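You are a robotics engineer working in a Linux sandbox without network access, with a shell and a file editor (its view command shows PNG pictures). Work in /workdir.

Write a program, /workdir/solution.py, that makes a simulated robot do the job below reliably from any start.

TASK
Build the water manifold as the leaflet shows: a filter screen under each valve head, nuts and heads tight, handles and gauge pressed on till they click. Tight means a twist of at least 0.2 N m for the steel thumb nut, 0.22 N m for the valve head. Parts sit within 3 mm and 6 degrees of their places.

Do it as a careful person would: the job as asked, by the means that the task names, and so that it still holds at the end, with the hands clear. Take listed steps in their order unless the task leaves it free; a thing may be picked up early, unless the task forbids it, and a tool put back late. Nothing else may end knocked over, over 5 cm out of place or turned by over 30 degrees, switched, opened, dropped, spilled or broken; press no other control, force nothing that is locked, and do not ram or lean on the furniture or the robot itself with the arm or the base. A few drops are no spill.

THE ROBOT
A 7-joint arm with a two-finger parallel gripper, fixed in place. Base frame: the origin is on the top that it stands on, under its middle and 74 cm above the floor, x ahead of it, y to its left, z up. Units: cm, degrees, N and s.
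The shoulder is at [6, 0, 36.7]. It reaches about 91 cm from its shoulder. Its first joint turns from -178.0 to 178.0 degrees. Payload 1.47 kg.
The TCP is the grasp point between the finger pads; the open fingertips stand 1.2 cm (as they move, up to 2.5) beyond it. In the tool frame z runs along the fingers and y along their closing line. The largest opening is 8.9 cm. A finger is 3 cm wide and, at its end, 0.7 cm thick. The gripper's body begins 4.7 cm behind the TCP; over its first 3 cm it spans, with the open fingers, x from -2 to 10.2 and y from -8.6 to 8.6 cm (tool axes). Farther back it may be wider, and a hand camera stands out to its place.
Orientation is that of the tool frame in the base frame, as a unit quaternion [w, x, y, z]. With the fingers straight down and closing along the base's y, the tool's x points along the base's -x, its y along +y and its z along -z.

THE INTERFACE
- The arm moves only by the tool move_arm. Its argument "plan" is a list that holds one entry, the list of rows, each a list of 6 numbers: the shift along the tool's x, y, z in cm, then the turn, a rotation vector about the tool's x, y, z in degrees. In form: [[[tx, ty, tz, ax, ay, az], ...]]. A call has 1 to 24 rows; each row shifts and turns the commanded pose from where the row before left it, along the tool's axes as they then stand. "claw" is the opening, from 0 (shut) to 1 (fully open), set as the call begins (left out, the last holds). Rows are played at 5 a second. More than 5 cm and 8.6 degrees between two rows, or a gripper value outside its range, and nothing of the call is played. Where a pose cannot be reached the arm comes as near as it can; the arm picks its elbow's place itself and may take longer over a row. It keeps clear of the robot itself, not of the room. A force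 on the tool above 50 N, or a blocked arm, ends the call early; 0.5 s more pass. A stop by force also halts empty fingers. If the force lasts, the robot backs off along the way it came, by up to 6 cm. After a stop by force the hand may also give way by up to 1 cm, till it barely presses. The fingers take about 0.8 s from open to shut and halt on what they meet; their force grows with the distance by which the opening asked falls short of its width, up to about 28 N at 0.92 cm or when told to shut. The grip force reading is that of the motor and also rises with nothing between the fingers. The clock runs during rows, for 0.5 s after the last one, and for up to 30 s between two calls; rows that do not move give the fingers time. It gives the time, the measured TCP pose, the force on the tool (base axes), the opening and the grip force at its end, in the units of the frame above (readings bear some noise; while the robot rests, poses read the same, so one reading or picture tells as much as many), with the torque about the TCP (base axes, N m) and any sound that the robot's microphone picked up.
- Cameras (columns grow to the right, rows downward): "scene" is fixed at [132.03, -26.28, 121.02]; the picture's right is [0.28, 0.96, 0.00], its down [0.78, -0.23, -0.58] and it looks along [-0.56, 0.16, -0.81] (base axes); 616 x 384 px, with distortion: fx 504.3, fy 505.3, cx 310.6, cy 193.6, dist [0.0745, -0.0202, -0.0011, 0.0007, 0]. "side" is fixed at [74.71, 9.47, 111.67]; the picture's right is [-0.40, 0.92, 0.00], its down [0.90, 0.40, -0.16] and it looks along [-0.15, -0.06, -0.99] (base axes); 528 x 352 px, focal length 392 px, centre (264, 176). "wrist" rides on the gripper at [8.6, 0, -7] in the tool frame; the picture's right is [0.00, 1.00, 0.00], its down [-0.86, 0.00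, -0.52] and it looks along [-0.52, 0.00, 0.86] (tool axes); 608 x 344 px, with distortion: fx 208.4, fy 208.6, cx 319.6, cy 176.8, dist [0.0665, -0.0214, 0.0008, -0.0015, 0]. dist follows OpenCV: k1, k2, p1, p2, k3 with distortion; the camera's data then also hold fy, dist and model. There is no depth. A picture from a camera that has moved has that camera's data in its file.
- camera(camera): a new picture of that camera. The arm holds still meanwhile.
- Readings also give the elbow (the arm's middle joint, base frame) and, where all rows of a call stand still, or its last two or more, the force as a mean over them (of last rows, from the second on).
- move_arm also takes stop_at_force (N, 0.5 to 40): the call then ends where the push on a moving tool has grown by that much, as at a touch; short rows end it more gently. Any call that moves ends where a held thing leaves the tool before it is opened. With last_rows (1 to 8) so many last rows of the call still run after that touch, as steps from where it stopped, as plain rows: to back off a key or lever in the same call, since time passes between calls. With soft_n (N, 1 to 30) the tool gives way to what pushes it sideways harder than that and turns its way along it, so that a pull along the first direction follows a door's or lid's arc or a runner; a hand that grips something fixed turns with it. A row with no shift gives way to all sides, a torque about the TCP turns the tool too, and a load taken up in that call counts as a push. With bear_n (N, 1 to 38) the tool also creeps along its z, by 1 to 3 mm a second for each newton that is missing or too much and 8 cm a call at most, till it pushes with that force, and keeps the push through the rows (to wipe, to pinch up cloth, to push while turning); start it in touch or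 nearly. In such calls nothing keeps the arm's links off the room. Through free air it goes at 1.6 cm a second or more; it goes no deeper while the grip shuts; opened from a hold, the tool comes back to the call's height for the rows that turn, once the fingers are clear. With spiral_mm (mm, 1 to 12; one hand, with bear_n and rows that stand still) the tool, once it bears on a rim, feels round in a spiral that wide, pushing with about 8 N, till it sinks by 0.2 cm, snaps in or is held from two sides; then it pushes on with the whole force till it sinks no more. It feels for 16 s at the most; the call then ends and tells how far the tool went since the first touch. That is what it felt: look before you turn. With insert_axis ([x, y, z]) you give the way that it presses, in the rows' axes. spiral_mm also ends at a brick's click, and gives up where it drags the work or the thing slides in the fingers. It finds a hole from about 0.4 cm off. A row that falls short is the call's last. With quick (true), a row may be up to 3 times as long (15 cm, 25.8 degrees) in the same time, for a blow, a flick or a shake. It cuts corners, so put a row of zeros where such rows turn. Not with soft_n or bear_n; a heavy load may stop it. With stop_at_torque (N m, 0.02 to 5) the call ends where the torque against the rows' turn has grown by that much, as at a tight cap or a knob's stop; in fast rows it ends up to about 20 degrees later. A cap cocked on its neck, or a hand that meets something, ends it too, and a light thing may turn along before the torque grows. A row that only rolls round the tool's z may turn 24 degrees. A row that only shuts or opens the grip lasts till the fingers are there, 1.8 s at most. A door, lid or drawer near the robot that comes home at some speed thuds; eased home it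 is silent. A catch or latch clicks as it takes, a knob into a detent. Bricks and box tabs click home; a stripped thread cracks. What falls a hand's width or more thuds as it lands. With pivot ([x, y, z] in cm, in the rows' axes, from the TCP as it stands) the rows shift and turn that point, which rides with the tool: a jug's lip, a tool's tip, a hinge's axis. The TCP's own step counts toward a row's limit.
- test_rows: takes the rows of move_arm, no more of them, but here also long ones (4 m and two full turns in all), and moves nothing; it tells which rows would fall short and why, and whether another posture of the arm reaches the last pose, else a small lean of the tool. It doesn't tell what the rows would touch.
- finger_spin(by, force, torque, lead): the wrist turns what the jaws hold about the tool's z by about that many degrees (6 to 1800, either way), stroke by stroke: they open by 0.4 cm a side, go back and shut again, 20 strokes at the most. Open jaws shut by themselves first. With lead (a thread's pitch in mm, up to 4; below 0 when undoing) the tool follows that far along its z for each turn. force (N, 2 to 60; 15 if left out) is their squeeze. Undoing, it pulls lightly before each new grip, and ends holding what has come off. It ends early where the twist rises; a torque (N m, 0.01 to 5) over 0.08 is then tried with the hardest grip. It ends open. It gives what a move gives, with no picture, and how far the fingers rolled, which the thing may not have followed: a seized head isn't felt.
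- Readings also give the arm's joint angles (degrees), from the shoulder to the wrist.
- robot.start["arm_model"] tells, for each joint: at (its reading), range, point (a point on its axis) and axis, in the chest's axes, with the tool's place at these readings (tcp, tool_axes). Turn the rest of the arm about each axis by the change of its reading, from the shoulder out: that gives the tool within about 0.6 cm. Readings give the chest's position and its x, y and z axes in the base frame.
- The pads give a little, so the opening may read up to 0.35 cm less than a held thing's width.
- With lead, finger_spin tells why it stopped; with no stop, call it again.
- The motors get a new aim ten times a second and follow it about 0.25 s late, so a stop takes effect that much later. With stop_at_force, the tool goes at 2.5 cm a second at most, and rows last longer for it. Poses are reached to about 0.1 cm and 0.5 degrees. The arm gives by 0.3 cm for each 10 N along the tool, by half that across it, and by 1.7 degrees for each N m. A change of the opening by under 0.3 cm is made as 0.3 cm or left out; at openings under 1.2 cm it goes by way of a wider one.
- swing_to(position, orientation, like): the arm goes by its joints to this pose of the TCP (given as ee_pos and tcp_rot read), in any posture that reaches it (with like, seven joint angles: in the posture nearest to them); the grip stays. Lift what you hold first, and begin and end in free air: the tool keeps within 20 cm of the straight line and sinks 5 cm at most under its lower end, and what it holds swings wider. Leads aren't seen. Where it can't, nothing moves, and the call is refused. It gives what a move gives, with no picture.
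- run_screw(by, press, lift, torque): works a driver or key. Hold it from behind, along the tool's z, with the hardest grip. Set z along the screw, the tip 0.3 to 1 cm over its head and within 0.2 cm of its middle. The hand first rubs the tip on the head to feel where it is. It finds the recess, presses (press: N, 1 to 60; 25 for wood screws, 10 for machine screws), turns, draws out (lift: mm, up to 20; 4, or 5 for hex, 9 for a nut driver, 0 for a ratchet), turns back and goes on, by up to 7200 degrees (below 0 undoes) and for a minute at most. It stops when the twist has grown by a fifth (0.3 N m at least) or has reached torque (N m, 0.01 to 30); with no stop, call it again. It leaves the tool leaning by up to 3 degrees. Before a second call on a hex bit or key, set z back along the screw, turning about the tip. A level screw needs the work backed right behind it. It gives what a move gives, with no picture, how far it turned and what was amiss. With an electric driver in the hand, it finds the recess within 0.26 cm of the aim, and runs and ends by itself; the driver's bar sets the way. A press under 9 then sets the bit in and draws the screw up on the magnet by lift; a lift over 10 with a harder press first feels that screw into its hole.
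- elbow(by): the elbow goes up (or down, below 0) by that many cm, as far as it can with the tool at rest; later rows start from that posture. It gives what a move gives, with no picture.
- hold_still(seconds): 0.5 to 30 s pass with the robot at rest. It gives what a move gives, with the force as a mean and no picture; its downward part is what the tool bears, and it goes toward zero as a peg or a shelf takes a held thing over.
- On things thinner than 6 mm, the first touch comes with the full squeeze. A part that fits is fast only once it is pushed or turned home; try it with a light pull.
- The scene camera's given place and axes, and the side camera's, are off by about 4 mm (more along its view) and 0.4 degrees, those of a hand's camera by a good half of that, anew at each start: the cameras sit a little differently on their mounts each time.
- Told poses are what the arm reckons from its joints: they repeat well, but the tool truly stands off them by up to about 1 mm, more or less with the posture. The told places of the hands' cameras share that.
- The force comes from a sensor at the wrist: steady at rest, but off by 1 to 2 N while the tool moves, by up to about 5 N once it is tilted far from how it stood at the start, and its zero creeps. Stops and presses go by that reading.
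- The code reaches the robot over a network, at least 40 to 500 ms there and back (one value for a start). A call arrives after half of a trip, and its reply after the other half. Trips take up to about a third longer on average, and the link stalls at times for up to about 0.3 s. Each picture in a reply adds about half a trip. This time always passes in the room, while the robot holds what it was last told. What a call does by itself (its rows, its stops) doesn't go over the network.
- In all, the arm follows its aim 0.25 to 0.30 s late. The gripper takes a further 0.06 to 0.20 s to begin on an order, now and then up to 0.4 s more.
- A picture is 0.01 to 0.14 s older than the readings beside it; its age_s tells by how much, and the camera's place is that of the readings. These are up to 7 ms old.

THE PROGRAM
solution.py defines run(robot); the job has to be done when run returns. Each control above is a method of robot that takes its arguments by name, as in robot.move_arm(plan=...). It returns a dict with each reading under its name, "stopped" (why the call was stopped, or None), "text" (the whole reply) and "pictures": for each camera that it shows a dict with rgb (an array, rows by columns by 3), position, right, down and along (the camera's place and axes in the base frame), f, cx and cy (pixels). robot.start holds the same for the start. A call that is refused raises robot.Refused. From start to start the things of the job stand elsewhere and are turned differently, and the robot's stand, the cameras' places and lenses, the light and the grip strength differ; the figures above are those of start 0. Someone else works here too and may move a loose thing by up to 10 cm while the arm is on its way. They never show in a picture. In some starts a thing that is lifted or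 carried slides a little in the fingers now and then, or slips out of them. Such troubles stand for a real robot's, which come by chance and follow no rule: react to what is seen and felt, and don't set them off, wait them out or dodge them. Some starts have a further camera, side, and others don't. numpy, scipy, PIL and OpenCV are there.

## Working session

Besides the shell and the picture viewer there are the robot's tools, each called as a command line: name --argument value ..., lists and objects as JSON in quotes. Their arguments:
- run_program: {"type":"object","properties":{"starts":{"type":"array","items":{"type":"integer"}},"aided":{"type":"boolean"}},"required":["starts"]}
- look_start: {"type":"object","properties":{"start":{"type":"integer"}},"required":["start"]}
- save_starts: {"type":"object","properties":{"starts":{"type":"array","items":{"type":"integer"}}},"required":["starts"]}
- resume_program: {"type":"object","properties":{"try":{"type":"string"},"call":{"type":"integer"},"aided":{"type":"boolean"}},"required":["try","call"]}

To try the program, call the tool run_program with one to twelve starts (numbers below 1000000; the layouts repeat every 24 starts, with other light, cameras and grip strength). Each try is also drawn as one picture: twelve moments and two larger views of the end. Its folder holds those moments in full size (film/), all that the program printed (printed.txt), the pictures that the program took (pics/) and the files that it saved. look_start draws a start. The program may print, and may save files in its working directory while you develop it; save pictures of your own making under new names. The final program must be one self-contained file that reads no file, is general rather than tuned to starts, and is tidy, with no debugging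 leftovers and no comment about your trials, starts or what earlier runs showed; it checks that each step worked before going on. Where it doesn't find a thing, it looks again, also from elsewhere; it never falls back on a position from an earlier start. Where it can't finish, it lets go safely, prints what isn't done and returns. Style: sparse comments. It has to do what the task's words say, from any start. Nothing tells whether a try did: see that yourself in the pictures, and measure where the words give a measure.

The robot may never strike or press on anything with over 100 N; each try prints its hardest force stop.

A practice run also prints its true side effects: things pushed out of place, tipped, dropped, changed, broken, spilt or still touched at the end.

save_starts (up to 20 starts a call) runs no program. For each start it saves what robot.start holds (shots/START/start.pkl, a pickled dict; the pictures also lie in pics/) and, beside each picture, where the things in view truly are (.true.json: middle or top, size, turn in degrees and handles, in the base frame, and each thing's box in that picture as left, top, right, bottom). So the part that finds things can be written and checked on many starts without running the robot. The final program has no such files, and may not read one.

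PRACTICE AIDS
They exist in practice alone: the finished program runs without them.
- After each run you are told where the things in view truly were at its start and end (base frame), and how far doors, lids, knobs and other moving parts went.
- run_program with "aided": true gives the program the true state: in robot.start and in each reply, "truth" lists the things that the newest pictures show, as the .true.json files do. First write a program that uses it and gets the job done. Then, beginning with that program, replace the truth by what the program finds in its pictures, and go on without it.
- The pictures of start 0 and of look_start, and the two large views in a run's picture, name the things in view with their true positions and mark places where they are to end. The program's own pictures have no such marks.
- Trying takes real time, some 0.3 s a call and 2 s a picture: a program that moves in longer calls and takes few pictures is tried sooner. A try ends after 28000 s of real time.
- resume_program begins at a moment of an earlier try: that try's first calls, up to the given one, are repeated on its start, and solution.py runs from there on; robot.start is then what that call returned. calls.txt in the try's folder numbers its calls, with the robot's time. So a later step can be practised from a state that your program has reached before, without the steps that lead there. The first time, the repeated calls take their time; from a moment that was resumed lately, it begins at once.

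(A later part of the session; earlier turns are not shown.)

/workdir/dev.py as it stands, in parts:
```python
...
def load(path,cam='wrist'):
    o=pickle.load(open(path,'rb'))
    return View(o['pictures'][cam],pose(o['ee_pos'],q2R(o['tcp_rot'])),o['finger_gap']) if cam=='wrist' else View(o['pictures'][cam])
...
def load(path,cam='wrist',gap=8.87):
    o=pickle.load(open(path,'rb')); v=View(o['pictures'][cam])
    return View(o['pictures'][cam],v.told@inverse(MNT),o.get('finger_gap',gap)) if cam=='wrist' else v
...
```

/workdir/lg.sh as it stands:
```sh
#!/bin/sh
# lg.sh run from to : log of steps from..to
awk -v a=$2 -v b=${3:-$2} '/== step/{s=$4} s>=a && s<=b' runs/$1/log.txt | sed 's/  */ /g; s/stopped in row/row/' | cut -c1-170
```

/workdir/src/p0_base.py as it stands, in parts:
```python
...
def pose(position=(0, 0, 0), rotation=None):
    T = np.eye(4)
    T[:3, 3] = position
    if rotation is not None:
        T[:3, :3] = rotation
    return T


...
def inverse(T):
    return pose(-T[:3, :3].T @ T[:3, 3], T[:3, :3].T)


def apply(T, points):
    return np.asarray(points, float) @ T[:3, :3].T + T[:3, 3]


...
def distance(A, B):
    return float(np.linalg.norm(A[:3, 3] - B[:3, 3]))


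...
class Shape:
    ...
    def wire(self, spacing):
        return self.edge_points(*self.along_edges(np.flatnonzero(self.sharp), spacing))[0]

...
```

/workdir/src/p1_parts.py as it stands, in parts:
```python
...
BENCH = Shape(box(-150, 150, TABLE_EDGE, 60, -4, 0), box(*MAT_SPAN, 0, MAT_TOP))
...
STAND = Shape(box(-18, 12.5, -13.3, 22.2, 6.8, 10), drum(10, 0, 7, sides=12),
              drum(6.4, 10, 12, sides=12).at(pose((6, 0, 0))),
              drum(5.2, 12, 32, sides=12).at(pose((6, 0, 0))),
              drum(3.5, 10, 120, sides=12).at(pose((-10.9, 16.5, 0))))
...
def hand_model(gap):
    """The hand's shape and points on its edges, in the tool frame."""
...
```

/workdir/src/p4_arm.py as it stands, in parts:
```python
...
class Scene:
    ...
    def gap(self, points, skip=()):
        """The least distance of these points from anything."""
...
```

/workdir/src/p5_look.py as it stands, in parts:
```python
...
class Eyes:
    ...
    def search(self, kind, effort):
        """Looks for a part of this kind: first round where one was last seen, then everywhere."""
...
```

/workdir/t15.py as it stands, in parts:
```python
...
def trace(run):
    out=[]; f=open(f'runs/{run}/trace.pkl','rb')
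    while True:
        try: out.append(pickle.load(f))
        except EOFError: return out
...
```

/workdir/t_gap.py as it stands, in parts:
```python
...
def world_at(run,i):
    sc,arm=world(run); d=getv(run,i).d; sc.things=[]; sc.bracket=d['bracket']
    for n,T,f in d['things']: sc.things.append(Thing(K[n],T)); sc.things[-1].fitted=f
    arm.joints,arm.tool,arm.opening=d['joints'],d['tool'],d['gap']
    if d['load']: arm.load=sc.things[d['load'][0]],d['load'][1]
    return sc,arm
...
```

```bash
cd /workdir && cat src/p5_look.py
```

```text
# ---------------------------------------------------------------- looking

def joint_time(a, b):
    """About the seconds that the arm takes between postures."""
    return (np.abs(a - b) / np.array([25, 25, 40, 35, 43, 43, 43])).max(-1)


def awkwardness(joints):
    elbow, twist, bend, roll = joints[:, 3:].T
    near_limits = ramp(np.abs(roll), 135, 170) + 1.5 * ramp(-elbow, -55, -33) + ramp(-bend, 68, 88)
    return np.abs(twist) / 70 + near_limits + 0.4 * ramp(-np.abs(bend), -18, -5)


def downward(yaw):
    return turn(Z, yaw) @ frame(-Z, X)


def in_sight(view, shape, T, others):
    sight = view.eye - T[:3, 3]
    if length(sight) > 36 or unit(sight)[2] < 0.55 or not view.shows(view.project(T[:3, 3])):
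        return False
    whole = shape.visible_edges(apply(inverse(T), view.eye), 1.5 / view.scale(T[:3, 3]))[0]
    return len(outline(view, shape, T, others)[0]) > 0.65 * len(whole)


class Eyes:
    """Takes pictures and keeps the scene up to date."""

    def __init__(self, robot, arm, scene):
        self.robot, self.arm, self.scene = robot, arm, scene
        self.mount_error = np.eye(4)
        self.clarity = 0  # the share of a true outline that this camera shows

    def snap(self):
        reply = self.robot.camera(camera="wrist")
        view = View(reply["pictures"]["wrist"], self.arm.tool, self.arm.opening)
        view.pose = view.told @ self.mount_error
        keep_view(self, view, reply)  #DEV
        return view

    def go_to_any(self, tools, costs):
        joints, usable = self.arm.kin.postures(tools)
        costs = np.asarray(costs) + joint_time(joints, self.arm.joints) + 1.5 * awkwardness(joints)
        if self.scene.bench is not None:
            hand = apply_each(inverse(self.scene.bench) @ tools, np.outer((0, -24), Z))
            usable &= hand[..., 1].max(1) < TABLE_BACK - 6
        opening = None if self.arm.load else WIDEST
        free = (i for i in np.argsort(costs) if usable[i] and self.arm.room(joints[i], WIDEST) > 2.2)
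        return any(self.arm.travel(joints[i], opening) for i in itertools.islice(free, 4))

    def look_at(self, point, reach, slant=0, side=None, skip=()):
        """A picture from about this far and this slant, if wanted from a given side; none if out of reach."""
        tools, costs = [], []
        around = point + level_grid([-1, 1], [-1, 1], 0).reshape(-1, 3)
        bodies = [(shape, inverse(T)) for shape, T in self.scene.near(point, 12, skip) + self.scene.furniture()]
        for lean, bearing in [(0, 0), *itertools.product((15, 30, 45), range(0, 360, 45))]:
            tilt = turn(turn(Z, bearing) @ Y, lean)
            eye = point + reach * tilt @ Z
            hidden = np.any([shape.hides(apply(back, eye), apply(back, around)) for shape, back in bodies], 0).mean()
            aside = 0 if side is None else abs(wrap(bearing - side)) / 30 if lean else 4
            for back, yaw in itertools.product((0, 5, 11), range(0, 360, 30)):
                tools.append(pose(eye + back * tilt @ Z, tilt @ downward(yaw)) @ inverse(CAMERA_MOUNT))
                costs.append(abs(lean - slant) / 8 + angle(tools[-1][:3, 2], -Z) / 40 + aside + back / 3 + 8 * hidden)
        return [self.snap()] if self.go_to_any(tools, costs) else []

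    def search_bracket(self, views):
        """The bracket's rough pose, from these views or else from new ones, and the views."""
        bracket = spot_bracket(views)
        for bearing in (-45, 0, 45, 90, -90):
            if bracket is not None:
                break
            place = SHOULDER + turn(Z, bearing) @ [45, 0, 0]
            if self.go_to_any([pose(place, downward(bearing + a)) for a in (-90, 0, 90)], 0):
                views = [View(self.robot.camera(camera="scene")["pictures"]["scene"]), self.snap()] + views[:3]
                bracket = spot_bracket(views[:2])
        if bracket is None:
            raise Hopeless("the bracket is nowhere to be seen")
        return bracket, views

    def circle_bracket(self, far_views):
        """Views of the bracket from above with the hand turned different ways; finds the leaflet on the way."""
        scene, views = self.scene, []
        bearing, way = heading(scene.bracket[:3, 3] - SHOULDER), np.copysign(1, -self.arm.joints[6])
        for height, yaw in ((34, 120), (17, 90), (17, 0), (17, -90)):
            if len(views) < 2:
                scene.leaflet = find_leaflet(far_views + views, scene.bench, scene.leaflet)
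            tools = [pose(apply(scene.bracket, (0, -y, height + up)), downward(bearing + way * yaw))
                     for y in (2, 7, 12) for up in (0, 5, 10)]
            if self.go_to_any(tools, 3 * np.arange(len(tools))):
                views.append(self.snap())
        return views

    def survey(self):
        """Finds the bracket, calibrates the hand camera on it and looks for the parts."""
        arm, scene = self.arm, self.scene
        arm.line(shifted(arm.tool, max(0, 35 - arm.tool[2, 3]) * Z), 4.5)
        at_start = [View(p) for name, p in self.robot.start["pictures"].items() if name != "wrist"]
        for at_hand in (at_start, [], []):
            scene.bracket, far_views = self.search_bracket(at_hand)
            scene.bench = scene.bracket
            views = self.circle_bracket(far_views)
            if len(views) > 2:
                self.mount_error, bracket = calibrate(views, place_bracket(views[:2], [scene.bracket]))
                shares = [support([v], BRACKET, bracket, scene.furniture()) for v in views]
                note('calibrated', np.array(shares))  #DEV
                if min(shares) > 0.3:
                    break
        else:
            raise Hopeless("the bracket can't be seen well from above")
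        self.clarity = np.mean(shares)
        scene.bench = scene.bracket = bracket
        scene.leaflet = find_leaflet(far_views + views, bracket, scene.leaflet)
        views += self.sweep(27)
        scene.leaflet = find_leaflet(views, bracket, scene.leaflet)
        find_missing(views, scene)

    def sweep(self, reach, slant=0):
        places = ((20, 8), (38, 2), (42, -14), (20, -18), (0, -20), (-20, -18), (-38, -12), (-38, 6), (-18, 10))
        return [v for x, y in places for v in self.look_at(apply(self.scene.bench, (x, y, 6)), reach - 4, slant)]

    def review(self, views):
        """Forgets the loose things that these views fail to show where they were."""
        scene = self.scene
        for thing in [t for t in scene.things if not t.fitted]:
            shape, T = thing.kind.shape, thing.pose
            others = scene.near(T[:3, 3], shape.radius + 10, (thing,)) + scene.furniture()
            seeing = [v for v in views if in_sight(v, shape, T, others)]
            if seeing and support(seeing, shape, T, others) < 0.1:
                note('   forget', thing.kind.name, T[:3, 3], support(seeing, shape, T, others))  #DEV
                scene.forget(thing)

    def inspect(self, thing):
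        """Looks closely at a thing and corrects its kind and pose; tells whether it is there."""
        scene, point = self.scene, thing.pose[:3, 3]
        family = next(f for f in FAMILIES if thing.kind in f)
        reach = 23 if thing.kind.long else 17
        views = self.look_at(point, reach, 15, skip=(thing,))
        if not views:
            thing.failures += 1
            raise Trouble(f"the {thing.kind.name} can't be looked at")
        side = heading(views[0].eye - point)
        best = NOTHING
        for turns in ((150,), (-90, 70)):
            for by in turns:
                views += self.look_at(point, reach, 33, side + by, (thing,))
            scene.things.remove(thing)
            self.review(views)
            sightings = [Sighting(v, scene) for v in views]
            spot = np.r_[point[:2], scene.ground(point[None])]
            kinds = [k for k in family if len(scene.of(k)) < k.count or not all(t.fitted for t in scene.of(k))]
            best = max((recognise(sightings, scene, k, spot, [thing.pose] * (k is thing.kind)) for k in kinds), key=merit)
            scene.things.append(thing)
            if best.support > SURE - 0.05 or best.support < 0.12:
                break
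        note('   inspect', thing.kind.name, len(views), best.merit, best.support, best.kind and best.kind.name, best.kind and versus(best.pose))  #DEV
        if best.support < LIKELY:
            scene.forget(thing)
            find_missing(views, scene, [family], LIKELY + 0.08, 4)
            return False
        thing.kind, thing.pose, thing.support = best.kind, scene.settled(best.kind, best.pose), best.support
        find_missing(views, scene, least=SURE - 0.08, tries=2)
        return True

    def search(self, kind, effort):
        """Looks for a part of this kind: first round where one was last seen, then everywhere."""
        scene = self.scene
        family = next(f for f in FAMILIES if kind in f)
        note('   search', kind.name, effort)  #DEV
        if effort == 0 and kind in scene.last_seen:
            centre = scene.last_seen[kind] * (1, 1, 0) + 5 * Z
            views = [v for side in (0, 120, 240) for v in self.look_at(centre + turn(Z, side) @ (6, 0, 0), 23, 15, side)]
        else:
            views = self.sweep(24 + 4 * (effort % 3), 15 * (effort % 2))
            views += [v for x in (-8, 8) for v in self.look_at(apply(scene.bracket, (x, 0, 12)), 17)]
        self.review(views)
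        find_missing(views, scene, [family])
        for spot in likely_spots([Sighting(v, scene) for v in views], scene, kind)[:2 + effort]:
            if scene.loose(kind):
                break
            closer = [v for side in (0, 180) for v in self.look_at(spot + 1.5 * Z, 17, 20, side + 60 * effort)]
            find_missing(closer, scene, [family], tries=3)

    def locate(self, kind):
        """A loose part of this kind, freshly seen from close by."""
        efforts = iter(range(4))
        for _ in range(12):
            if not self.scene.loose(kind):
                if (effort := next(efforts, None)) is None:
                    break
                self.search(kind, effort)
                continue
            thing = min(self.scene.loose(kind), key=lambda t: (t.failures, distance(t.pose, self.arm.tool)))
            if self.inspect(thing) and thing.kind is kind:
                return thing
        raise Hopeless(f"no {kind.name} is to be found")

    def examine(self, kind, seat):
        """The part that has come to lie in or on a seat, as seen from three sides; None if the seat is empty."""
        scene, shape = self.scene, kind.shape
        place = scene.bracket @ seat @ pose(kind.entered * Z)
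        former = [t for t in scene.loose(kind) if distance(t.pose, place) < 2.5]
        views = [v for side in (0, 120, 240) for v in self.look_at(place[:3, 3], 17 + 6 * kind.long, 30, side, former)]
        if not views:
            raise Trouble(f"the seat of the {kind.name} can't be looked at")
        seen = self.align(views, place[:3, 3], [(shape, place)])
        for thing in former:
            scene.forget(thing)
        others = scene.near(place[:3, 3], shape.radius + 8)
        starts = [seen @ seat @ flat_pose(0, 0, z, yaw) for z in np.linspace(kind.home, kind.rim, 3) for yaw in kind.yaws]
        fits = [(refit(views, shape, T, others, cm=0.2, degrees=20), 1) for T in starts]
        fits += [(fit(views, shape, functools.partial(nudged, T), [0.1, 0.1, 0.1, 1e-3, 1e-3, 0.2], others), 1.15)
                 for T in starts]
        caught = [seen @ seat @ flat_pose(0, 0, kind.rim - 0.4, side) @ pose(0.3 * X, turn(Y, 27))
                  for side in range(0, 360, 60) if not kind.long]
        fits += [(refit(views, shape, T, others, cm=0.3, degrees=20), 0.9) for T in caught]
        T = max(fits, key=lambda f: f[1] * support(views, shape, f[0], others))[0]
        note('   examine', kind.name, len(views), support(views, shape, T, others), (inverse(seen @ seat) @ T)[:3, 3], angle(T[:3, 2], Z), versus(T))  #DEV
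        if support(views, shape, T, others) < 0.3 or self.port_empty(views, kind, T):
            return None
        scene.things.append(Thing(kind, scene.bracket @ inverse(seen) @ T))
        return scene.things[-1]

    def port_empty(self, views, kind, T):
        """A bare port has much the outline of a screen in it, but not its white top."""
        top = T[:3, 3] + 1.3 * T[:3, 2] + level_grid(*[(-0.3, 0, 0.3)] * 2, 0)
        colours = [sample(mat_colours(v, self.scene.bench), v.project(top)) for v in views]
        return kind is SCREENS and paint_match(np.array(colours), "white").mean() < 0.5

    def recheck(self, thing):
        """The thing's pose as seen from here, if it is still in its place."""
        view, shape = self.snap(), thing.kind.shape
        others = self.scene.near(thing.pose[:3, 3], shape.radius + 8, (thing,))
        slack = [0.3, 0.3, 0.02 if thing.kind.long else 1e-4]
        T = fit([view], shape, sliding(thing.pose), slack, others)
        note('   recheck', twist_between(thing.pose, T)[:3], support([view], shape, T, others), versus(T))  #DEV
        if support([view], shape, T, others) < max(0.55 * thing.support, 0.15):
            raise Trouble(f"the {thing.kind.name} isn't where it was")
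        return T

    def measure_hold(self, view, taken):
        """Corrects the load's pose in the fingers where the view shows that it has slid since it was taken."""
        arm = self.arm
        thing, hold = arm.load
        shape, expected = thing.kind.shape, arm.tool @ hold
        marks = edge_support(view, shape, expected)

        def slid(start, x):
            across, along, pitch = start + x
            return arm.tool @ nudged(hold, np.array([across, 0, along, 0, pitch, 0]))

        def doubt(T):
            slide = twist_between(arm.tool @ taken, T)
            size = 0.08 * length(slide[:3]) ** 2 + 0.15 * max(0, slide[2]) + 0.25 * length(slide[3:])
            return size * min(1, marks.sum() / (0.35 * len(marks) + 1))

        def gain(T):
            found = edge_support(view, shape, T)
            return (found.sum() - marks.sum()) / max(len(found), len(marks), 1) + doubt(expected) - doubt(T)

        starts = [(0, 0, 0), twist_between(hold, taken)[::2], *itertools.product((-1.2, 0, 1.2), [0], (-0.2, 0.2)),
                  *itertools.product((-0.6, 0, 0.6), (-0.4, 0.4, 1), [0])]
        fits = [fit([view], shape, functools.partial(slid, start), [0.4, 0.4, 0.1]) for start in starts]
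        best = max(fits, key=lambda T: gain(T) + 0.04 * (T is fits[0]))
        pixels = length(view.project(apply(best, shape.corners)) - view.project(apply(expected, shape.corners)))
        slip = twist_between(hold, inverse(arm.tool) @ best)  #DEV
        note('   hold', gain(best) > 0.08 and pixels.mean() > 1.6, 'slip', slip[[0, 2]], np.degrees(slip[4]), 'sup', marks.mean(), gain(best), 'px', pixels.mean(), 'true', versus(arm.tool @ hold, arm.tool))  #DEV
        if gain(best) > 0.08 and pixels.mean() > 1.6:
            arm.load = thing, inverse(arm.tool) @ best

    def align(self, views, point, others):
        """The bracket's pose as these views show it round a point."""
        scene = self.scene
        shape = scene.assembly(point)
        T = fit(views, shape, functools.partial(nudged, scene.bracket), [0.3, 0.3, 0.1, 1e-4, 1e-4, 0.004], others)
        note('   align', twist_between(scene.bracket, T)[:3], support(views, shape, T, others))  #DEV
        if support(views, shape, T, others) < 0.6 * self.clarity or distance(T, scene.bracket) > 0.4:
            raise Displaced("the bracket isn't where it was")
        return T

    def refind_bracket(self):
        """Looks for the bracket, with what is fitted to it, round its former place."""
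        scene = self.scene
        centre = apply(scene.bracket, MAT_TOP * Z)
        views = [v for side in (0, 120, 240) for v in self.look_at(centre + 8 * Z, 24, 15, side)]
        shape = scene.assembly(centre + 30 * Z)
        bare = Scene()
        bare.bench, bare.leaflet = scene.bench, scene.leaflet
        marks = Shape(*(s for s in shape.solids if s.colour in ("steel", "black", "brass")))
        patch = Patch([Sighting(v, bare) for v in views], Kind("bracket", marks, 1, "pale", []), centre, 14)
        if patch.views:
            turned = (scene.bracket @ flat_pose(0, 0, 0, yaw) for yaw in range(-80, 81, 4))
            rough = max(map(patch.best_shift, turned), key=operator.itemgetter(0))[1]
            close = place_bracket(views, [scene.bracket, rough], shape)
            scene.move_bracket(fit(views, shape, sliding(close), [0.5, 0.5, 0.05]))
            note('   refound', (inverse(scene.bench) @ scene.bracket)[:3, 3], support(views, shape, scene.bracket))  #DEV

    def confirm(self, thing, seat):
        """Checks in a picture that a part sits in its seat; returns its pose as seen from here."""
        scene, kind, view = self.scene, thing.kind, self.snap()
        place = seat @ pose(np.clip(thing.pose[2, 3], kind.home, kind.entered) * Z)
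        seen = self.align([view], thing.pose[:3, 3], [(kind.shape, scene.bracket @ place)])
        others = scene.near(thing.pose[:3, 3], kind.shape.radius + 8, (thing,))
        fits = [fit([view], kind.shape, sliding(seen @ place @ flat_pose(0, 0, 0, yaw)), [0.3, 0.3, 0.2], others)
                for yaw in kind.yaws]
        share, T = max(((support([view], kind.shape, T, others), T) for T in fits), key=lambda pair: pair[0])
        note('   confirm', share, (inverse(seen @ seat) @ T)[:3, 3], heading((inverse(seen @ seat) @ T)[:3, 0]), versus(T))  #DEV
        if share < 0.25 or self.port_empty([view], kind, T) or not sits(kind, inverse(seen @ seat) @ T):
            raise Trouble(f"the {kind.name} doesn't sit in its place")
        thing.pose = scene.bracket @ inverse(seen) @ T
        return T


def sits(kind, T):
    """Whether a pose, taken in its seat's frame, is that of a seated part."""
    upright = abs(T[2, 2]) if kind in (CLAMPS, SCREENS) else T[2, 2]
    askew = wrap(heading(T[:3, 0]), 180 if kind is CLAMPS else 360) if kind.long else 0
    return (length(T[:2, 3]) < 0.3 and kind.home - 0.3 < T[2, 3] < kind.entered + 0.3
            and upright > np.cos(np.radians(6)) and abs(askew) < 5)
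```

```bash
cd /workdir && cat src/devtools.py src/devhead.py; cat t_gap.py | head -60; cat v_hold.py; cat ed.py; cat py.sh; ls runs/030_start49 | head -40; ls runs/030_start49/pics | sed -n 1,6p
```

```text
import pickle, time, glob, resource
VIEWS=[]; TRUTH=[]; T0=time.time(); JOB=[None]
np.set_printoptions(suppress=True,linewidth=200)
class Counting:
    def __init__(s,robot):
        s.robot,s.n,s.Refused,s.start,s.ck=robot,0,robot.Refused,robot.start,None
        if robot.start['t']>0:
            r=robot.hold_still(seconds=.5)
            cks=[pickle.load(open(f,'rb')) for f in glob.glob('/workdir/runs/*/ck*.pkl')]
            s.ck=min(cks,key=lambda c:abs(c['t']-r['t'])/100+length(c['pos']-r['ee_pos']))
            s.start={**s.ck['start'],**r,'arm_model':s.ck['start']['arm_model']}; s.n=s.ck['call']+1
    def __getattr__(s,name):
        def call(**k):
            s.n+=1; r=getattr(s.robot,name)(**k)
            pickle.dump((s.n,name,k,{a:b for a,b in r.items() if a not in('pictures','truth')}),open('trace.pkl','ab'))
            return r
        return call
def checkpoint(job,steps):
    sc,r=job.scene,job.arm.robot; i=len(STEPS)-len(steps)
    note('== step',i,steps[0][0].name,steps[0][1:],'call',r.n,'t',job.arm.reply['t'],'wall',round(time.time()-T0),'cpu',round(time.process_time()),'mem',resource.getrusage(0).ru_maxrss//1000,'things',len(sc.things))
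    pickle.dump(dict(t=job.arm.reply['t'],pos=job.arm.tool[:3,3],call=r.n,step=i,start={k:v for k,v in r.start.items() if k!='pictures'},err=job.eyes.mount_error,clarity=job.eyes.clarity,bench=sc.bench,bracket=sc.bracket,leaflet=sc.leaflet,things=[(t.kind.name,t.pose,t.fitted) for t in sc.things]),open('ck%02d.pkl'%i,'wb'))
def resumed(job,steps):
    JOB[0]=job; c=job.arm.robot.ck
    if c is None: return
    K={k.name:k for f in FAMILIES for k in f}; sc=job.scene
    sc.bench,sc.bracket,sc.leaflet,job.eyes.mount_error=c['bench'],c['bracket'],c['leaflet'],c['err']
    for n,T,f in c['things']: sc.things.append(Thing(K[n],T)); sc.things[-1].fitted=f
    job.eyes.clarity=c.get('clarity',.62)
    del steps[:c['step']]; job.eyes.survey=lambda:None
def keep_view(eyes,view,reply):
    TRUTH[:]=reply.get('truth') or []; sc=eyes.scene; load=eyes.arm.load
    d=dict(truth=reply.get('truth'),png=cv2.imencode('.png',view.rgb)[1],told=view.told,pose=view.pose,tool=view.tool,gap=eyes.arm.opening,joints=eyes.arm.joints,t=eyes.arm.reply['t'],focal=view.focal,centre=view.centre,dist=view.dist,bench=sc.bench,bracket=sc.bracket,leaflet=sc.leaflet,
      things=[(t.kind.name,t.pose,t.fitted) for t in sc.things],load=(sc.things.index(load[0]),load[1]) if load else None)
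    pickle.dump(d,open('w%03d.pkl'%len(VIEWS),'wb')); VIEWS.append(0)
def versus(T,frame=None):
    if not TRUTH: return ''
    t=min(TRUTH,key=lambda t:length(t['centre']-T[:3,3])); d=t['centre']-T[:3,3]
    if length(d)>3: return '?'
    return '%s %s tilt %s/%.0f'%(t['name'][-6:],np.round(d if frame is None else d@frame[:3,:3],2),t['tilt'],angle(T[:3,2],Z))
def note(*a):
    print('%3d'%(len(VIEWS)-1),*[np.round(x,2) if isinstance(x,(np.ndarray,float)) else x for x in a],file=open('log.txt','a'))
def say(tag,arm,*more):
    r=arm.reply; B=arm.scene.bracket
    note('    '+tag,*more,'t',r['t'],'B',apply(inverse(B),r['ee_pos']) if B is not None else '','F',r['force'],'gap',r['finger_gap'],(r['stopped'] or '').split(';')[0].replace('the force on the tool changed by as much as was asked','touch'),*['%s: %s'%(k,r[k]) for k in r if k in('heard','fingers rolled') or 'first touch' in k])
def probe(job,kind,seat): pass
def fault(job,kind,seat): pass
import os; os.environ['OPENBLAS_NUM_THREADS']='1'; os.environ['OMP_NUM_THREADS']='1'
import cv2; cv2.setNumThreads(1)
from v_hold import *
np.set_printoptions(suppress=True,linewidth=200,precision=1)
def world(run,ck=0):
    c=pickle.load(open('runs/%s/ck%02d.pkl'%(run,ck),'rb')); sc=Scene(); sc.bench,sc.bracket,sc.leaflet=c['bench'],c['bracket'],c['leaflet']
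    for n,T,f in c['things']: sc.things.append(Thing(K[n],T)); sc.things[-1].fitted=f
    class R: start=c['start']
    return sc,Arm(R,sc)
def world_at(run,i):
    sc,arm=world(run); d=getv(run,i).d; sc.things=[]; sc.bracket=d['bracket']
    for n,T,f in d['things']: sc.things.append(Thing(K[n],T)); sc.things[-1].fitted=f
    arm.joints,arm.tool,arm.opening=d['joints'],d['tool'],d['gap']
    if d['load']: arm.load=sc.things[d['load'][0]],d['load'][1]
    return sc,arm
if __name__=='__main__':
  for r in sorted(glob.glob('runs/01[78]_*')):
    run=r[5:]; sc,arm=world(run); G=[]
    for i,f in enumerate(sorted(glob.glob(r+'/w*.pkl'))):
        d=pickle.load(open(f,'rb')); q=d['joints']; q0=arm.kin.postures(d['tool'])[0][0]
        e,e0=arm.kin.forward(q)[1][0,3],arm.kin.forward(q0)[1][0,3]
        G.append((sc.arm_gaps(*arm.kin.links(q))[0],sc.arm_gaps(*arm.kin.links(q0))[0],e0[2]-e[2],i,q,q0))
    print(run,'sag pct',np.percentile([g[2] for g in G],[50,75,90,97,100]))
    for g in sorted(G,key=lambda g:g[0])[:3]:
        if g[0]<2.5: print('    ',np.array(g[:3]),*g[3:])
from dev import *
K={k.name:k for f in FAMILIES for k in f}
def getv(run,i):
    return mkview(pickle.load(open('runs/%s/w%03d.pkl'%(run,i),'rb')))
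if __name__=='__main__':
  ims=[]
  for i in eval(sys.argv[2]):
    v=getv(sys.argv[1],i); d=v.d; im=np.ascontiguousarray(v.rgb[:,:,::-1])
    for j,(n,T,f) in enumerate(d['things']):
        held=d['load'] and d['load'][0]==j
        if held: T=v.tool@d['load'][1]
        if (T[:3,3]-v.eye)@v.pose[:3,2]>5 and (held or len(sys.argv)>3):
          for u in outline(v,K[n].shape,T,spacing=3)[1]: im[int(round(u[1])),int(round(u[0]))]=(0,255,0) if held else (255,0,255)
    ims.append(label(im,i))
  if os.path.exists('tmp/a.png'): os.remove('tmp/a.png')
  sheet(ims,2 if len(ims)<5 else 3)
def sub(f,a,b,n=1):
    p='/workdir/src/'+f; s=open(p).read()
    assert s.count(a)>=1 and (n==0 or s.count(a)==n),(f,s.count(a),a)
    open(p,'w').write(s.replace(a,b))
def between(f,a,b,new):
    p='/workdir/src/'+f; s=open(p).read(); i=s.index(a); j=s.index(b,i+1)
    open(p,'w').write(s[:i]+new+s[j:])
#!/bin/sh
cd /workdir; PYTHONPATH=/workdir:$PYTHONPATH python "$@"
calls.txt
ck00.pkl
ck01.pkl
ck02.pkl
ck03.pkl
ck04.pkl
ck05.pkl
ck06.pkl
ck07.pkl
ck08.pkl
ck09.pkl
ck10.pkl
ck11.pkl
ck12.pkl
ck13.pkl
film
film.png
log.txt
pics
printed.txt
solution.py
trace.pkl
w000.pkl
w001.pkl
w002.pkl
w003.pkl
w004.pkl
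w005.pkl
w006.pkl
w007.pkl
w008.pkl
w009.pkl
w010.pkl
w011.pkl
w012.pkl
w013.pkl
w014.pkl
w015.pkl
w016.pkl
w017.pkl
000_scene.json
000_scene.png
000_side.json
000_side.png
000_wrist.json
000_wrist.png
```

```bash
cd /workdir && python v_hold.py 030_start49 "[93,94,120,121]" 1; ./lg.sh 024_start1 10 13 | grep -n -E "step|plan|TROUBLE|26\.[01].* 16\.|lower|shut" | head -40; python - <<'E'
import pickle
f=open('runs/030_start49/trace.pkl','rb')
while True:
    try: n,name,k,r=pickle.load(f)
    except EOFError: break
    if 'meet the robot' in r.get('text',''):
        print(n,name,[l for l in r['text'].split('\n') if 'meet' in l],r['ee_pos'],r['joint angles']);
        if n>410: break
E
```

```text
1: 81 == step 10 valve head (5.5, 4.4) call 251 t 801.4 wall 1314 cpu 91 mem 213 things 20
3: 83 plan 10.99 0.0 tilt 52.5 open 6.0 at [ 24.63 -15.15 2.75] 90.0
5: 84 lower -0.01 [0.06 0. ] t 825.7 B [ 23.86 -14.98 4.3 ] F [-0.1, -0.5, 0.4] gap 5.95 
6: 84 shut t 827.4 B [ 23.89 -14.99 4.25] F [-0.3, -0.7, 0.6] gap 3.6 
11: 86 lower -0.01 [-0.03 0.04] t 838.5 B [ 21.47 -11.5 4.33] F [-0.6, -1.1, 0.7] gap 3.6 row 10: touch
14: 88 plan 1.19 final tilt 0.0 open 6.0 at [21.51 -9.99 3.67] 0.0
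16: 89 lower -0.02 [ 0. -0.05] t 858.6 B [21.49 -9.94 4.24] F [-0.2, -0.5, 0.0] gap 6.0 
17: 89 shut t 860.4 B [21.49 -9.92 4.23] F [-0.2, -0.5, 0.2] gap 3.12 
23: 91 lower -0.2 [-0.01 -0. ] t 870.0 B [5.52 4.54 9.32] F [0.0, -0.3, -2.6] gap 3.12 row 13: touch
30: 92 lower -0.07 [0. 0.01] t 891.5 B [5.53 4.42 9.31] F [-0.3, -0.3, 0.3] gap 4.96 
35: 93 == step 11 valve head (-5.5, 4.4) call 296 t 972.9 wall 1614 cpu 97 mem 213 things 20
37: 95 plan 21.82 112.0 tilt 30.53 open 5.2 at [26.14 16.05 1.67] 126.26
39: 96 lower 0.53 [-0.14 -0.05] t 990.8 B [25.41 15.59 4.4 ] F [-0.4, -3.6, 2.3] gap 5.2 row 7: touch
40: 96 lower 0.54 [-0.1 -0.04] t 992.3 B [25.38 15.56 4.41] F [-1.1, -3.8, 2.7] gap 5.15 row 4: touch
41: 96 TROUBLE the fingers don't get round the valve head t 992.3 B [25.38 15.56 4.41] F [-1.1, -3.8, 2.7] gap 5.15 row 4: touch
43: 98 plan 10.4 12.0 tilt 37.5 open 6.0 at [ 31.78 -14.47 2.73] 90.0
45: 99 lower -0.04 [ 0. -0.06] t 1015.1 B [ 31.73 -14.12 4.31] F [-0.3, -0.4, 0.4] gap 5.95 
46: 99 shut t 1016.9 B [ 31.75 -14.12 4.32] F [-0.4, -0.5, 0.4] gap 3.6 
51:101 lower -0.01 [-0.03 0.07] t 1026.9 B [ 25.99 -11.51 4.56] F [-0.1, -0.7, 0.1] gap 3.6 row 11: touch
54:103 plan 1.01 final tilt 0.0 open 6.0 at [ 26.02 -10.56 3.67] 0.0
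56:104 lower 0.05 [-0.07 -0.04] t 1046.1 B [ 26.05 -10.49 4.31] F [-0.3, -0.2, 0.3] gap 6.0 
57:104 shut t 1048.1 B [ 26.07 -10.49 4.31] F [-0.5, -0.3, 0.3] gap 3.12 
63:106 lower -0.19 [-0.04 -0.06] t 1059.0 B [-5.47 4.57 9.38] F [0.7, -0.6, -2.5] gap 3.12 row 13: touch
70:107 lower -0.02 [ 0.06 -0.02] t 1083.6 B [-5.46 4.39 9.34] F [-0.4, -0.5, 0.6] gap 4.96 
75:108 == step 12 valve head (5.5, -4.4) call 351 t 1165.1 wall 1923 cpu 107 mem 213 things 20
77:110 plan 13.36 12.0 tilt 34.99 open 6.0 at [ 46.37 -15.01 1.51] 109.99
79:111 lower 0.04 [0. 0.02] t 1182.0 B [ 46.72 -15.34 3.23] F [-0.6, -0.4, 0.4] gap 5.95 
80:111 shut t 1184.6 B [ 46.74 -15.35 3.25] F [0.1, -0.5, 0.5] gap 3.6 
85:113 lower 0.02 [-0.01 -0.03] t 1199.0 B [ 34.44 -11.67 4.09] F [0.0, -0.7, 0.6] gap 3.6 row 10: touch
88:115 plan 1.06 final tilt 0.0 open 6.0 at [ 34.83 -10.29 3.67] 0.0
90:116 lower 0.01 [0.01 0.04] t 1216.2 B [ 34.92 -10.28 4.27] F [-0.4, -0.7, 0.4] gap 6.0 
91:116 shut t 1218.2 B [ 34.91 -10.27 4.27] F [0.4, -1.1, 0.6] gap 3.12 
97:118 lower -0.19 [-0.04 -0.01] t 1227.9 B [ 5.49 -4.28 9.35] F [0.6, -0.4, -2.1] gap 3.12 row 13: touch
104:119 lower 0.04 [-0.04 0.02] t 1249.1 B [ 5.55 -4.26 9.41] F [-0.4, -0.4, 0.4] gap 4.96 
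109:120 == step 13 valve head (-5.5, -4.4) call 395 t 1329.9 wall 2180 cpu 112 mem 213 things 20
111:122 plan 22.81 112.0 tilt 39.4 open 5.2 at [26.13 16.12 1.62] 126.25
113:123 lower 0.22 [-0.05 -0.01] t 1356.4 B [26.41 14.8 3.88] F [-0.1, -1.0, 1.4] gap 5.15 row 10: touch
114:123 lower 0.21 [-0.03 -0.01] t 1358.2 B [26.39 14.79 3.87] F [0.0, -0.7, 1.2] gap 5.15 row 5: touch
115:123 shut t 1361.1 B [26.42 14.77 4.08] F [0.2, -0.7, 0.6] gap 3.47 
120:125 lower 0.03 [ 0.04 -0.01] t 1372.6 B [ 33.28 -10.89 4.76] F [0.0, -0.7, 0.7] gap 3.47 row 11: touch
287 move_arm ["out of reach, approached as far as the arm can: row 4 (row 4: the arm would meet the robot's body; short by 0.6 cm and 3.0 degrees)"] [18.68, 9.63, 9.19] [36.5, 3.0, -4.7, 163.6, 7.6, 45.1, 130.7]
402 move_arm ["out of reach, approached as far as the arm can: row 6 (row 6: the arm would meet the robot's body; short by 0.1 cm and 8.0 degrees)"] [18.54, 12.22, 9.28] [1.3, -2.3, 47.6, 167.2, -3.5, 38.2, -84.0]
411 move_arm ["out of reach, approached as far as the arm can: row 15 (row 15: the arm would meet the robot's body; short by 0.1 cm and 5.0 degrees)"] [18.27, 8.97, 8.1] [30.8, 10.7, -6.7, 159.8, 16.3, 48.6, 60.2]
```

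View /workdir/tmp/a.png

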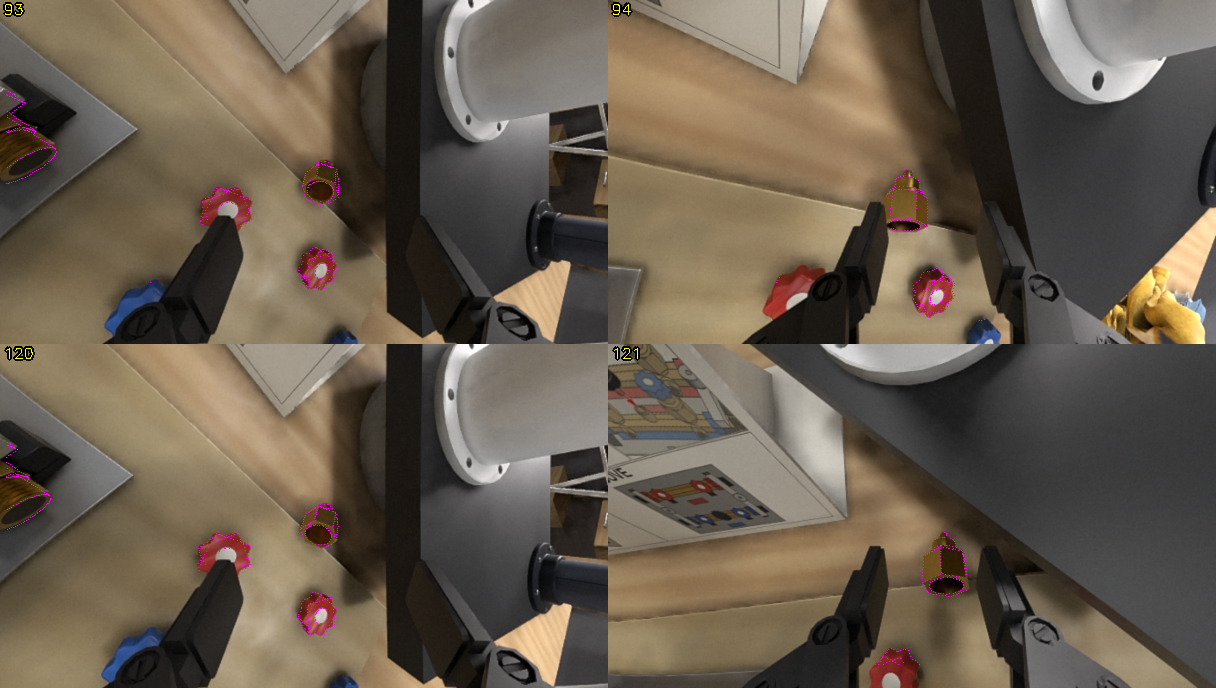

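```bash
cd /workdir && cat > tmp/e.py <<'E'
from t_gap import *
np.set_printoptions(precision=2)
def trace(run):
    f=open('runs/%s/trace.pkl'%run,'rb')
    while True:
        try: yield pickle.load(f)
        except EOFError: break
def toolof(r):
    w,x,y,z=r['tcp_rot']; return pose(r['ee_pos'],Rotation.from_quat([x,y,z,w]).as_matrix())
for run,pic,ts in(('030_start49',94,(1005.4,1006.9)),('030_start49',121,(1389.9,1391.5)),('024_start1',96,(990.8,992.3)),('024_start1',123,(1356.4,1358.2))):
    sc,arm=world_at(run,pic)
    for n,name,k,r in trace(run):
        if r.get('t') in ts and 'ee_pos' in r:
            T=toolof(r); shape,pts=hand_model(round(r['finger_gap'],1))
            print(run,n,r['ee_pos'],'z',T[:3,2],'y',T[:3,1],'F',r['force'],'M',r['ft_torque'],r['joint angles'])
            P=apply(T,shape.wire(.2))
            g=STAND.gap(P); print('   stand',g.min(),P[g.argmin()],shape.wire(.2)[g.argmin()])
            g=BENCH.gap(apply(inverse(sc.bench),P)); print('   bench',g.min(),P[g.argmin()],shape.wire(.2)[g.argmin()],apply(inverse(sc.bench),P[g.argmin()]))
            for t in sc.things:
                if distance(t.pose,T)<12:
                    c=apply(inverse(T)@t.pose,t.kind.shape.cloud); g=shape.gap(c); print('  ',t.kind.name,t.pose[:3,3],g.min().round(2),c[g.argmin()])
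E
./py.sh tmp/e.py; grep -n "MAT_SPAN" src/*.py | head -20
```

```text
030_start49 289 [18.37, 9.25, 4.78] z [-0.49 -0.17 -0.86] y [-0.84  0.35  0.41] F [1.2, 0.0, 0.9] M [-0.02, 0.12, -0.04] [35.6, 14.5, -3.4, 163.3, 13.3, 33.4, 127.2]
   stand 1.694728532715322 [14.19 10.77 10.78] [ 1.46  6.5  -3.36]
   bench 0.06394055799983178 [20.54  9.14  1.13] [-1.55 -3.36  2.08] [23.61 14.06  1.13]
   red handle [26.5  12.13  2.09] 1.79 [-3.39 -6.54 -2.27]
   red handle [18.34 18.47  2.13] 5.4 [-7.4   1.76  0.15]
   valve head [17.3   9.33  1.69] 0.47 [-1.1  -2.13  2.57]
030_start49 290 [18.32, 9.27, 4.77] z [-0.48 -0.17 -0.86] y [-0.85  0.35  0.4 ] F [0.8, -1.6, 1.8] M [-0.13, 0.13, -0.07] [35.7, 14.2, -3.3, 163.7, 13.4, 32.8, 127.4]
   stand 1.5886310194875328 [14.09 10.77 10.73] [ 1.46  6.5  -3.36]
   bench 0.054150134201780276 [20.52  9.17  1.14] [-1.55 -3.36  2.08] [23.64 14.05  1.14]
   red handle [26.5  12.13  2.09] 1.79 [-3.39 -6.6  -2.23]
   red handle [18.34 18.47  2.13] 5.39 [-7.39  1.72  0.14]
   valve head [17.3   9.33  1.69] 0.45 [-1.88 -2.15  1.18]
030_start49 395 [18.26, 10.7, 4.32] z [-0.37 -0.52 -0.77] y [-0.63  0.75 -0.21] F [1.2, 0.1, 3.1] M [-0.12, 0.19, -0.03] [7.7, 27.4, 32.2, 152.7, -30.3, 48.6, -144.5]
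   stand 1.83798289160206 [14.34 16.69  6.59] [ 1.6   6.49 -3.42]
   bench 0.042878251613153395 [16.46 12.86  1.16] [-1.55  3.4   1.98] [29.13 14.04  1.16]
   red handle [26.5  12.13  2.09] 3.63 [-5.63 -3.47 -1.73]
   red handle [18.34 18.47  2.13] 1.03 [-2.63  5.76 -1.9 ]
   valve head [17.28  9.31  1.68] 0.76 [-1.45  1.84  0.97]
030_start49 396 [18.18, 10.63, 4.2] z [-0.37 -0.52 -0.77] y [-0.63  0.75 -0.21] F [0.8, 0.5, 1.7] M [-0.13, 0.2, -0.05] [7.9, 28.0, 32.0, 152.4, -30.5, 48.8, -144.1]
   stand 1.7857150657247463 [14.29 16.64  6.45] [ 1.6   6.49 -3.42]
   bench 0.03528301240111631 [16.41 12.92  1.17] [-1.55  3.47  1.79] [29.21 14.04  1.17]
   red handle [26.5  12.13  2.09] 3.64 [-5.64 -3.48 -1.93]
   red handle [18.34 18.47  2.13] 1.0 [-2.6   5.74 -2.09]
   valve head [17.28  9.31  1.68] 0.78 [-1.46  1.82  0.8 ]
024_start1 303 [18.18, 9.22, 4.4] z [-0.48 -0.17 -0.86] y [-0.85  0.35  0.4 ] F [-0.4, -3.6, 2.3] M [0.04, -0.08, -0.1] [35.2, 15.1, -2.6, 163.8, 14.0, 31.8, 127.1]
   stand 1.4505685480779462 [13.95 10.74 10.36] [ 1.46  6.5  -3.36]
   bench -0.02353789684604979 [20.83  9.13  1.18] [-1.55 -3.56  1.52] [23.38 13.88  1.18]
   red handle [26.5  12.13  2.08] 1.77 [-3.37 -6.55 -2.62]
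   red handle [18.36 18.46  2.12] 5.35 [-7.35  1.74 -0.26]
   valve head [17.32  9.37  1.67] 0.49 [-1.9  -2.11  0.78]
024_start1 304 [18.22, 9.23, 4.41] z [-0.49 -0.17 -0.86] y [-0.84  0.36  0.41] F [-1.1, -3.8, 2.7] M [0.03, -0.07, -0.11] [35.0, 15.3, -2.7, 163.5, 14.1, 32.3, 127.0]
   stand 1.5415117219803722 [14.04 10.79 10.39] [ 1.46  6.5  -3.36]
   bench -0.0315088091011233 [20.85  9.12  1.17] [-1.55 -3.56  1.52] [23.36 13.88  1.17]
   red handle [26.5  12.13  2.08] 1.78 [-3.38 -6.48 -2.65]
   red handle [18.36 18.46  2.12] 5.32 [-7.32  1.81 -0.22]
   valve head [17.32  9.37  1.67] 0.5 [-0.9  -2.1   2.53]
024_start1 403 [17.97, 10.48, 3.88] z [-0.37 -0.52 -0.77] y [-0.62  0.75 -0.21] F [-0.1, -1.0, 1.4] M [0.11, 0.06, -0.01] [11.5, 27.2, 28.7, 153.3, -28.9, 46.6, -145.3]
   stand 1.5842709587470374 [14.08 16.49  6.15] [ 1.6   6.49 -3.42]
   bench -0.005411373562090205 [16.27 13.1   1.12] [-1.55  3.6   1.41] [29.42 13.99  1.12]
   red handle [26.5  12.13  2.08] 3.55 [-8.32 -3.16 -4.45]
   red handle [18.36 18.46  2.12] 1.04 [-2.64  5.64 -2.44]
   valve head [17.29  9.31  1.62] 0.86 [-1.49  1.74  0.44]
024_start1 404 [17.99, 10.48, 3.87] z [-0.37 -0.52 -0.77] y [-0.63  0.75 -0.2 ] F [0.0, -0.7, 1.2] M [0.11, 0.05, -0.01] [11.4, 27.3, 28.7, 153.2, -28.9, 46.7, -145.6]
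   stand 1.5888519587903005 [14.09 16.48  6.15] [ 1.6   6.49 -3.42]
   bench -0.0018701313809224018 [16.27 13.09  1.11] [-1.55  3.6   1.41] [29.42 14.    1.11]
   red handle [26.5  12.13  2.08] 3.54 [-8.27 -3.19 -4.46]
   red handle [18.36 18.46  2.12] 1.05 [-2.65  5.64 -2.45]
   valve head [17.29  9.31  1.62] 0.86 [-1.48  1.74  0.44]
src/p1_parts.py:6:MAT_SPAN = (-42, 42, -18, 14)
src/p1_parts.py:114:BENCH = Shape(box(-150, 150, TABLE_EDGE, 60, -4, 0), box(*MAT_SPAN, 0, MAT_TOP))
src/p6_grasp.py:120:        spots = level_grid(np.arange(MAT_SPAN[0] + 5, MAT_SPAN[1] - 4.9, 1.5),
src/p6_grasp.py:121:                           np.arange(MAT_SPAN[2] + 5, MAT_SPAN[3] - 3.9, 1.5), MAT_TOP).reshape(-1, 3)
src/p6_grasp.py:122:        inset, exposed = MAT_SPAN[1] - np.abs(spots[:, 0]), ramp(TABLE_EDGE - spots[:, 1], -20, -8)
```

```bash
cd /workdir && cat >> t_gap.py <<'E'
def trace(run):
    f=open('runs/%s/trace.pkl'%run,'rb')
    while True:
        try: yield pickle.load(f)
        except EOFError: break
def toolof(r):
    w,x,y,z=r['tcp_rot']; return pose(r['ee_pos'],Rotation.from_quat([x,y,z,w]).as_matrix())
E
cat > tmp/e.py <<'E'
from t_gap import *
import re
np.set_printoptions(precision=1)
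def gaps(T,gap):
    shape,pts=hand_model(round(gap,1)); W=shape.wire(.3); P=apply(T,W); g=STAND.gap(P); i=g.argmin()
    return '%.2f at %s hand %s'%(g[i],P[i],W[i])
for p in sorted(glob.glob('runs/*/trace.pkl')):
    run=p.split('/')[1]; prev=None; c=0
    for n,name,k,r in trace(run):
        if 'ee_pos' not in r: continue
        m=re.search(r"row (\d+): the arm would meet[^)]*",r['text'])
        if m and prev is not None and c<5:
            c+=1; T=toolof(prev)
            for row in k['plan'][0][:int(m.group(1))]: T=T@pose(row[:3],cv2.Rodrigues(np.radians(row[3:]))[0])
            print(run,n,m.group(0)[22:],'gap',r['finger_gap'],np.array(r['joint angles'])); print('     got',gaps(toolof(r),r['finger_gap']),'| open',gaps(toolof(r),8.87)); print('     aim',gaps(T,r['finger_gap']),'| open',gaps(T,8.87))
        prev=r
E
./py.sh tmp/e.py
```

```text
024_start1 301 eet the robot's body; short by 0.7 cm and 3.0 degrees gap 5.15 [ 36.1   3.5  -4.2 163.3   7.4  45.  130.6]
     got 2.11 at [14.6  8.9  9. ] hand [1.5 3.3 2.2] | open 1.03 at [13.5  9.6 10.7] hand [1.5 5.2 1.2]
     aim 1.62 at [14.1  8.7  8.7] hand [1.5 3.3 2.2] | open 0.55 at [13.   9.5 10.4] hand [1.5 5.2 1.2]
030_start49 287 eet the robot's body; short by 0.6 cm and 3.0 degrees gap 5.15 [ 36.5   3.   -4.7 163.6   7.6  45.1 130.7]
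     got 1.99 at [14.5  8.8  9.1] hand [1.5 3.3 2.2] | open 0.92 at [13.4  9.6 10.8] hand [1.5 5.2 1.2]
     aim 1.66 at [14.2  8.7  8.8] hand [1.5 3.3 2.2] | open 0.59 at [13.1  9.5 10.5] hand [1.5 5.2 1.2]
030_start49 402 eet the robot's body; short by 0.1 cm and 8.0 degrees gap 5.15 [  1.3  -2.3  47.6 167.2  -3.5  38.2 -84. ]
     got 2.20 at [14.7 10.7 11.9] hand [ 1.5 -4.5 -1.1] | open 1.27 at [13.8  9.7 11.3] hand [ 1.5 -5.6  0.1]
     aim 1.91 at [14.4 11.6 11.9] hand [ 1.5 -4.5 -1.1] | open 0.86 at [13.4 10.6 10.6] hand [ 1.5 -5.3  0.7]
030_start49 411 meet the robot's body; short by 0.1 cm and 5.0 degrees gap 5.15 [ 30.8  10.7  -6.7 159.8  16.3  48.6  60.2]
     got 1.64 at [14.1  8.   8.6] hand [-1.5  3.3  2.2] | open 1.18 at [13.7  7.  10.4] hand [-1.5  5.2  1.2]
     aim 1.53 at [14.   8.3  8.8] hand [-1.5  3.3  2.2] | open 1.01 at [13.5  7.4 10.6] hand [-1.5  5.2  1.2]
030_start49 417 eet the robot's body; short by 0.3 cm and 2.0 degrees gap 5.15 [ 37.6  11.9   3.5 154.2  -3.1  54.2 156.8]
     got 2.32 at [14.8 10.   9.2] hand [1.5 3.3 2.2] | open 1.22 at [13.7 11.3 10.4] hand [1.5 5.2 1.2]
     aim 2.08 at [14.6  9.9  8.9] hand [1.5 3.3 2.2] | open 1.00 at [13.5 11.3 10.2] hand [1.5 5.2 1.2]
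030_start49 423 eet the robot's body; short by 0.3 cm and 2.0 degrees gap 5.15 [ 38.3  11.8   2.7 154.3  -2.7  54.1 156.1]
     got 2.27 at [14.8 10.   9.2] hand [1.5 3.3 2.2] | open 1.16 at [13.7 11.2 10.5] hand [1.5 5.2 1.2]
     aim 2.08 at [14.6  9.9  8.9] hand [1.5 3.3 2.2] | open 1.00 at [13.5 11.3 10.2] hand [1.5 5.2 1.2]
030_start67 190 meet the robot's body; short by 0.2 cm and 3.0 degrees gap 3.92 [ 40.8  -4.8  -5.6 172.8  -6.7  35.1   3.2]
     got 2.14 at [14.6 12.5 12.1] hand [-1.6 -5.8 -3.2] | open 1.34 at [13.8 11.   8.3] hand [-1.6 -5.2  0.9]
     aim 2.25 at [14.8 12.3 12.1] hand [-1.2 -5.8 -3.2] | open 1.25 at [13.8 10.6  8.4] hand [-1.6 -5.2  0.9]
```

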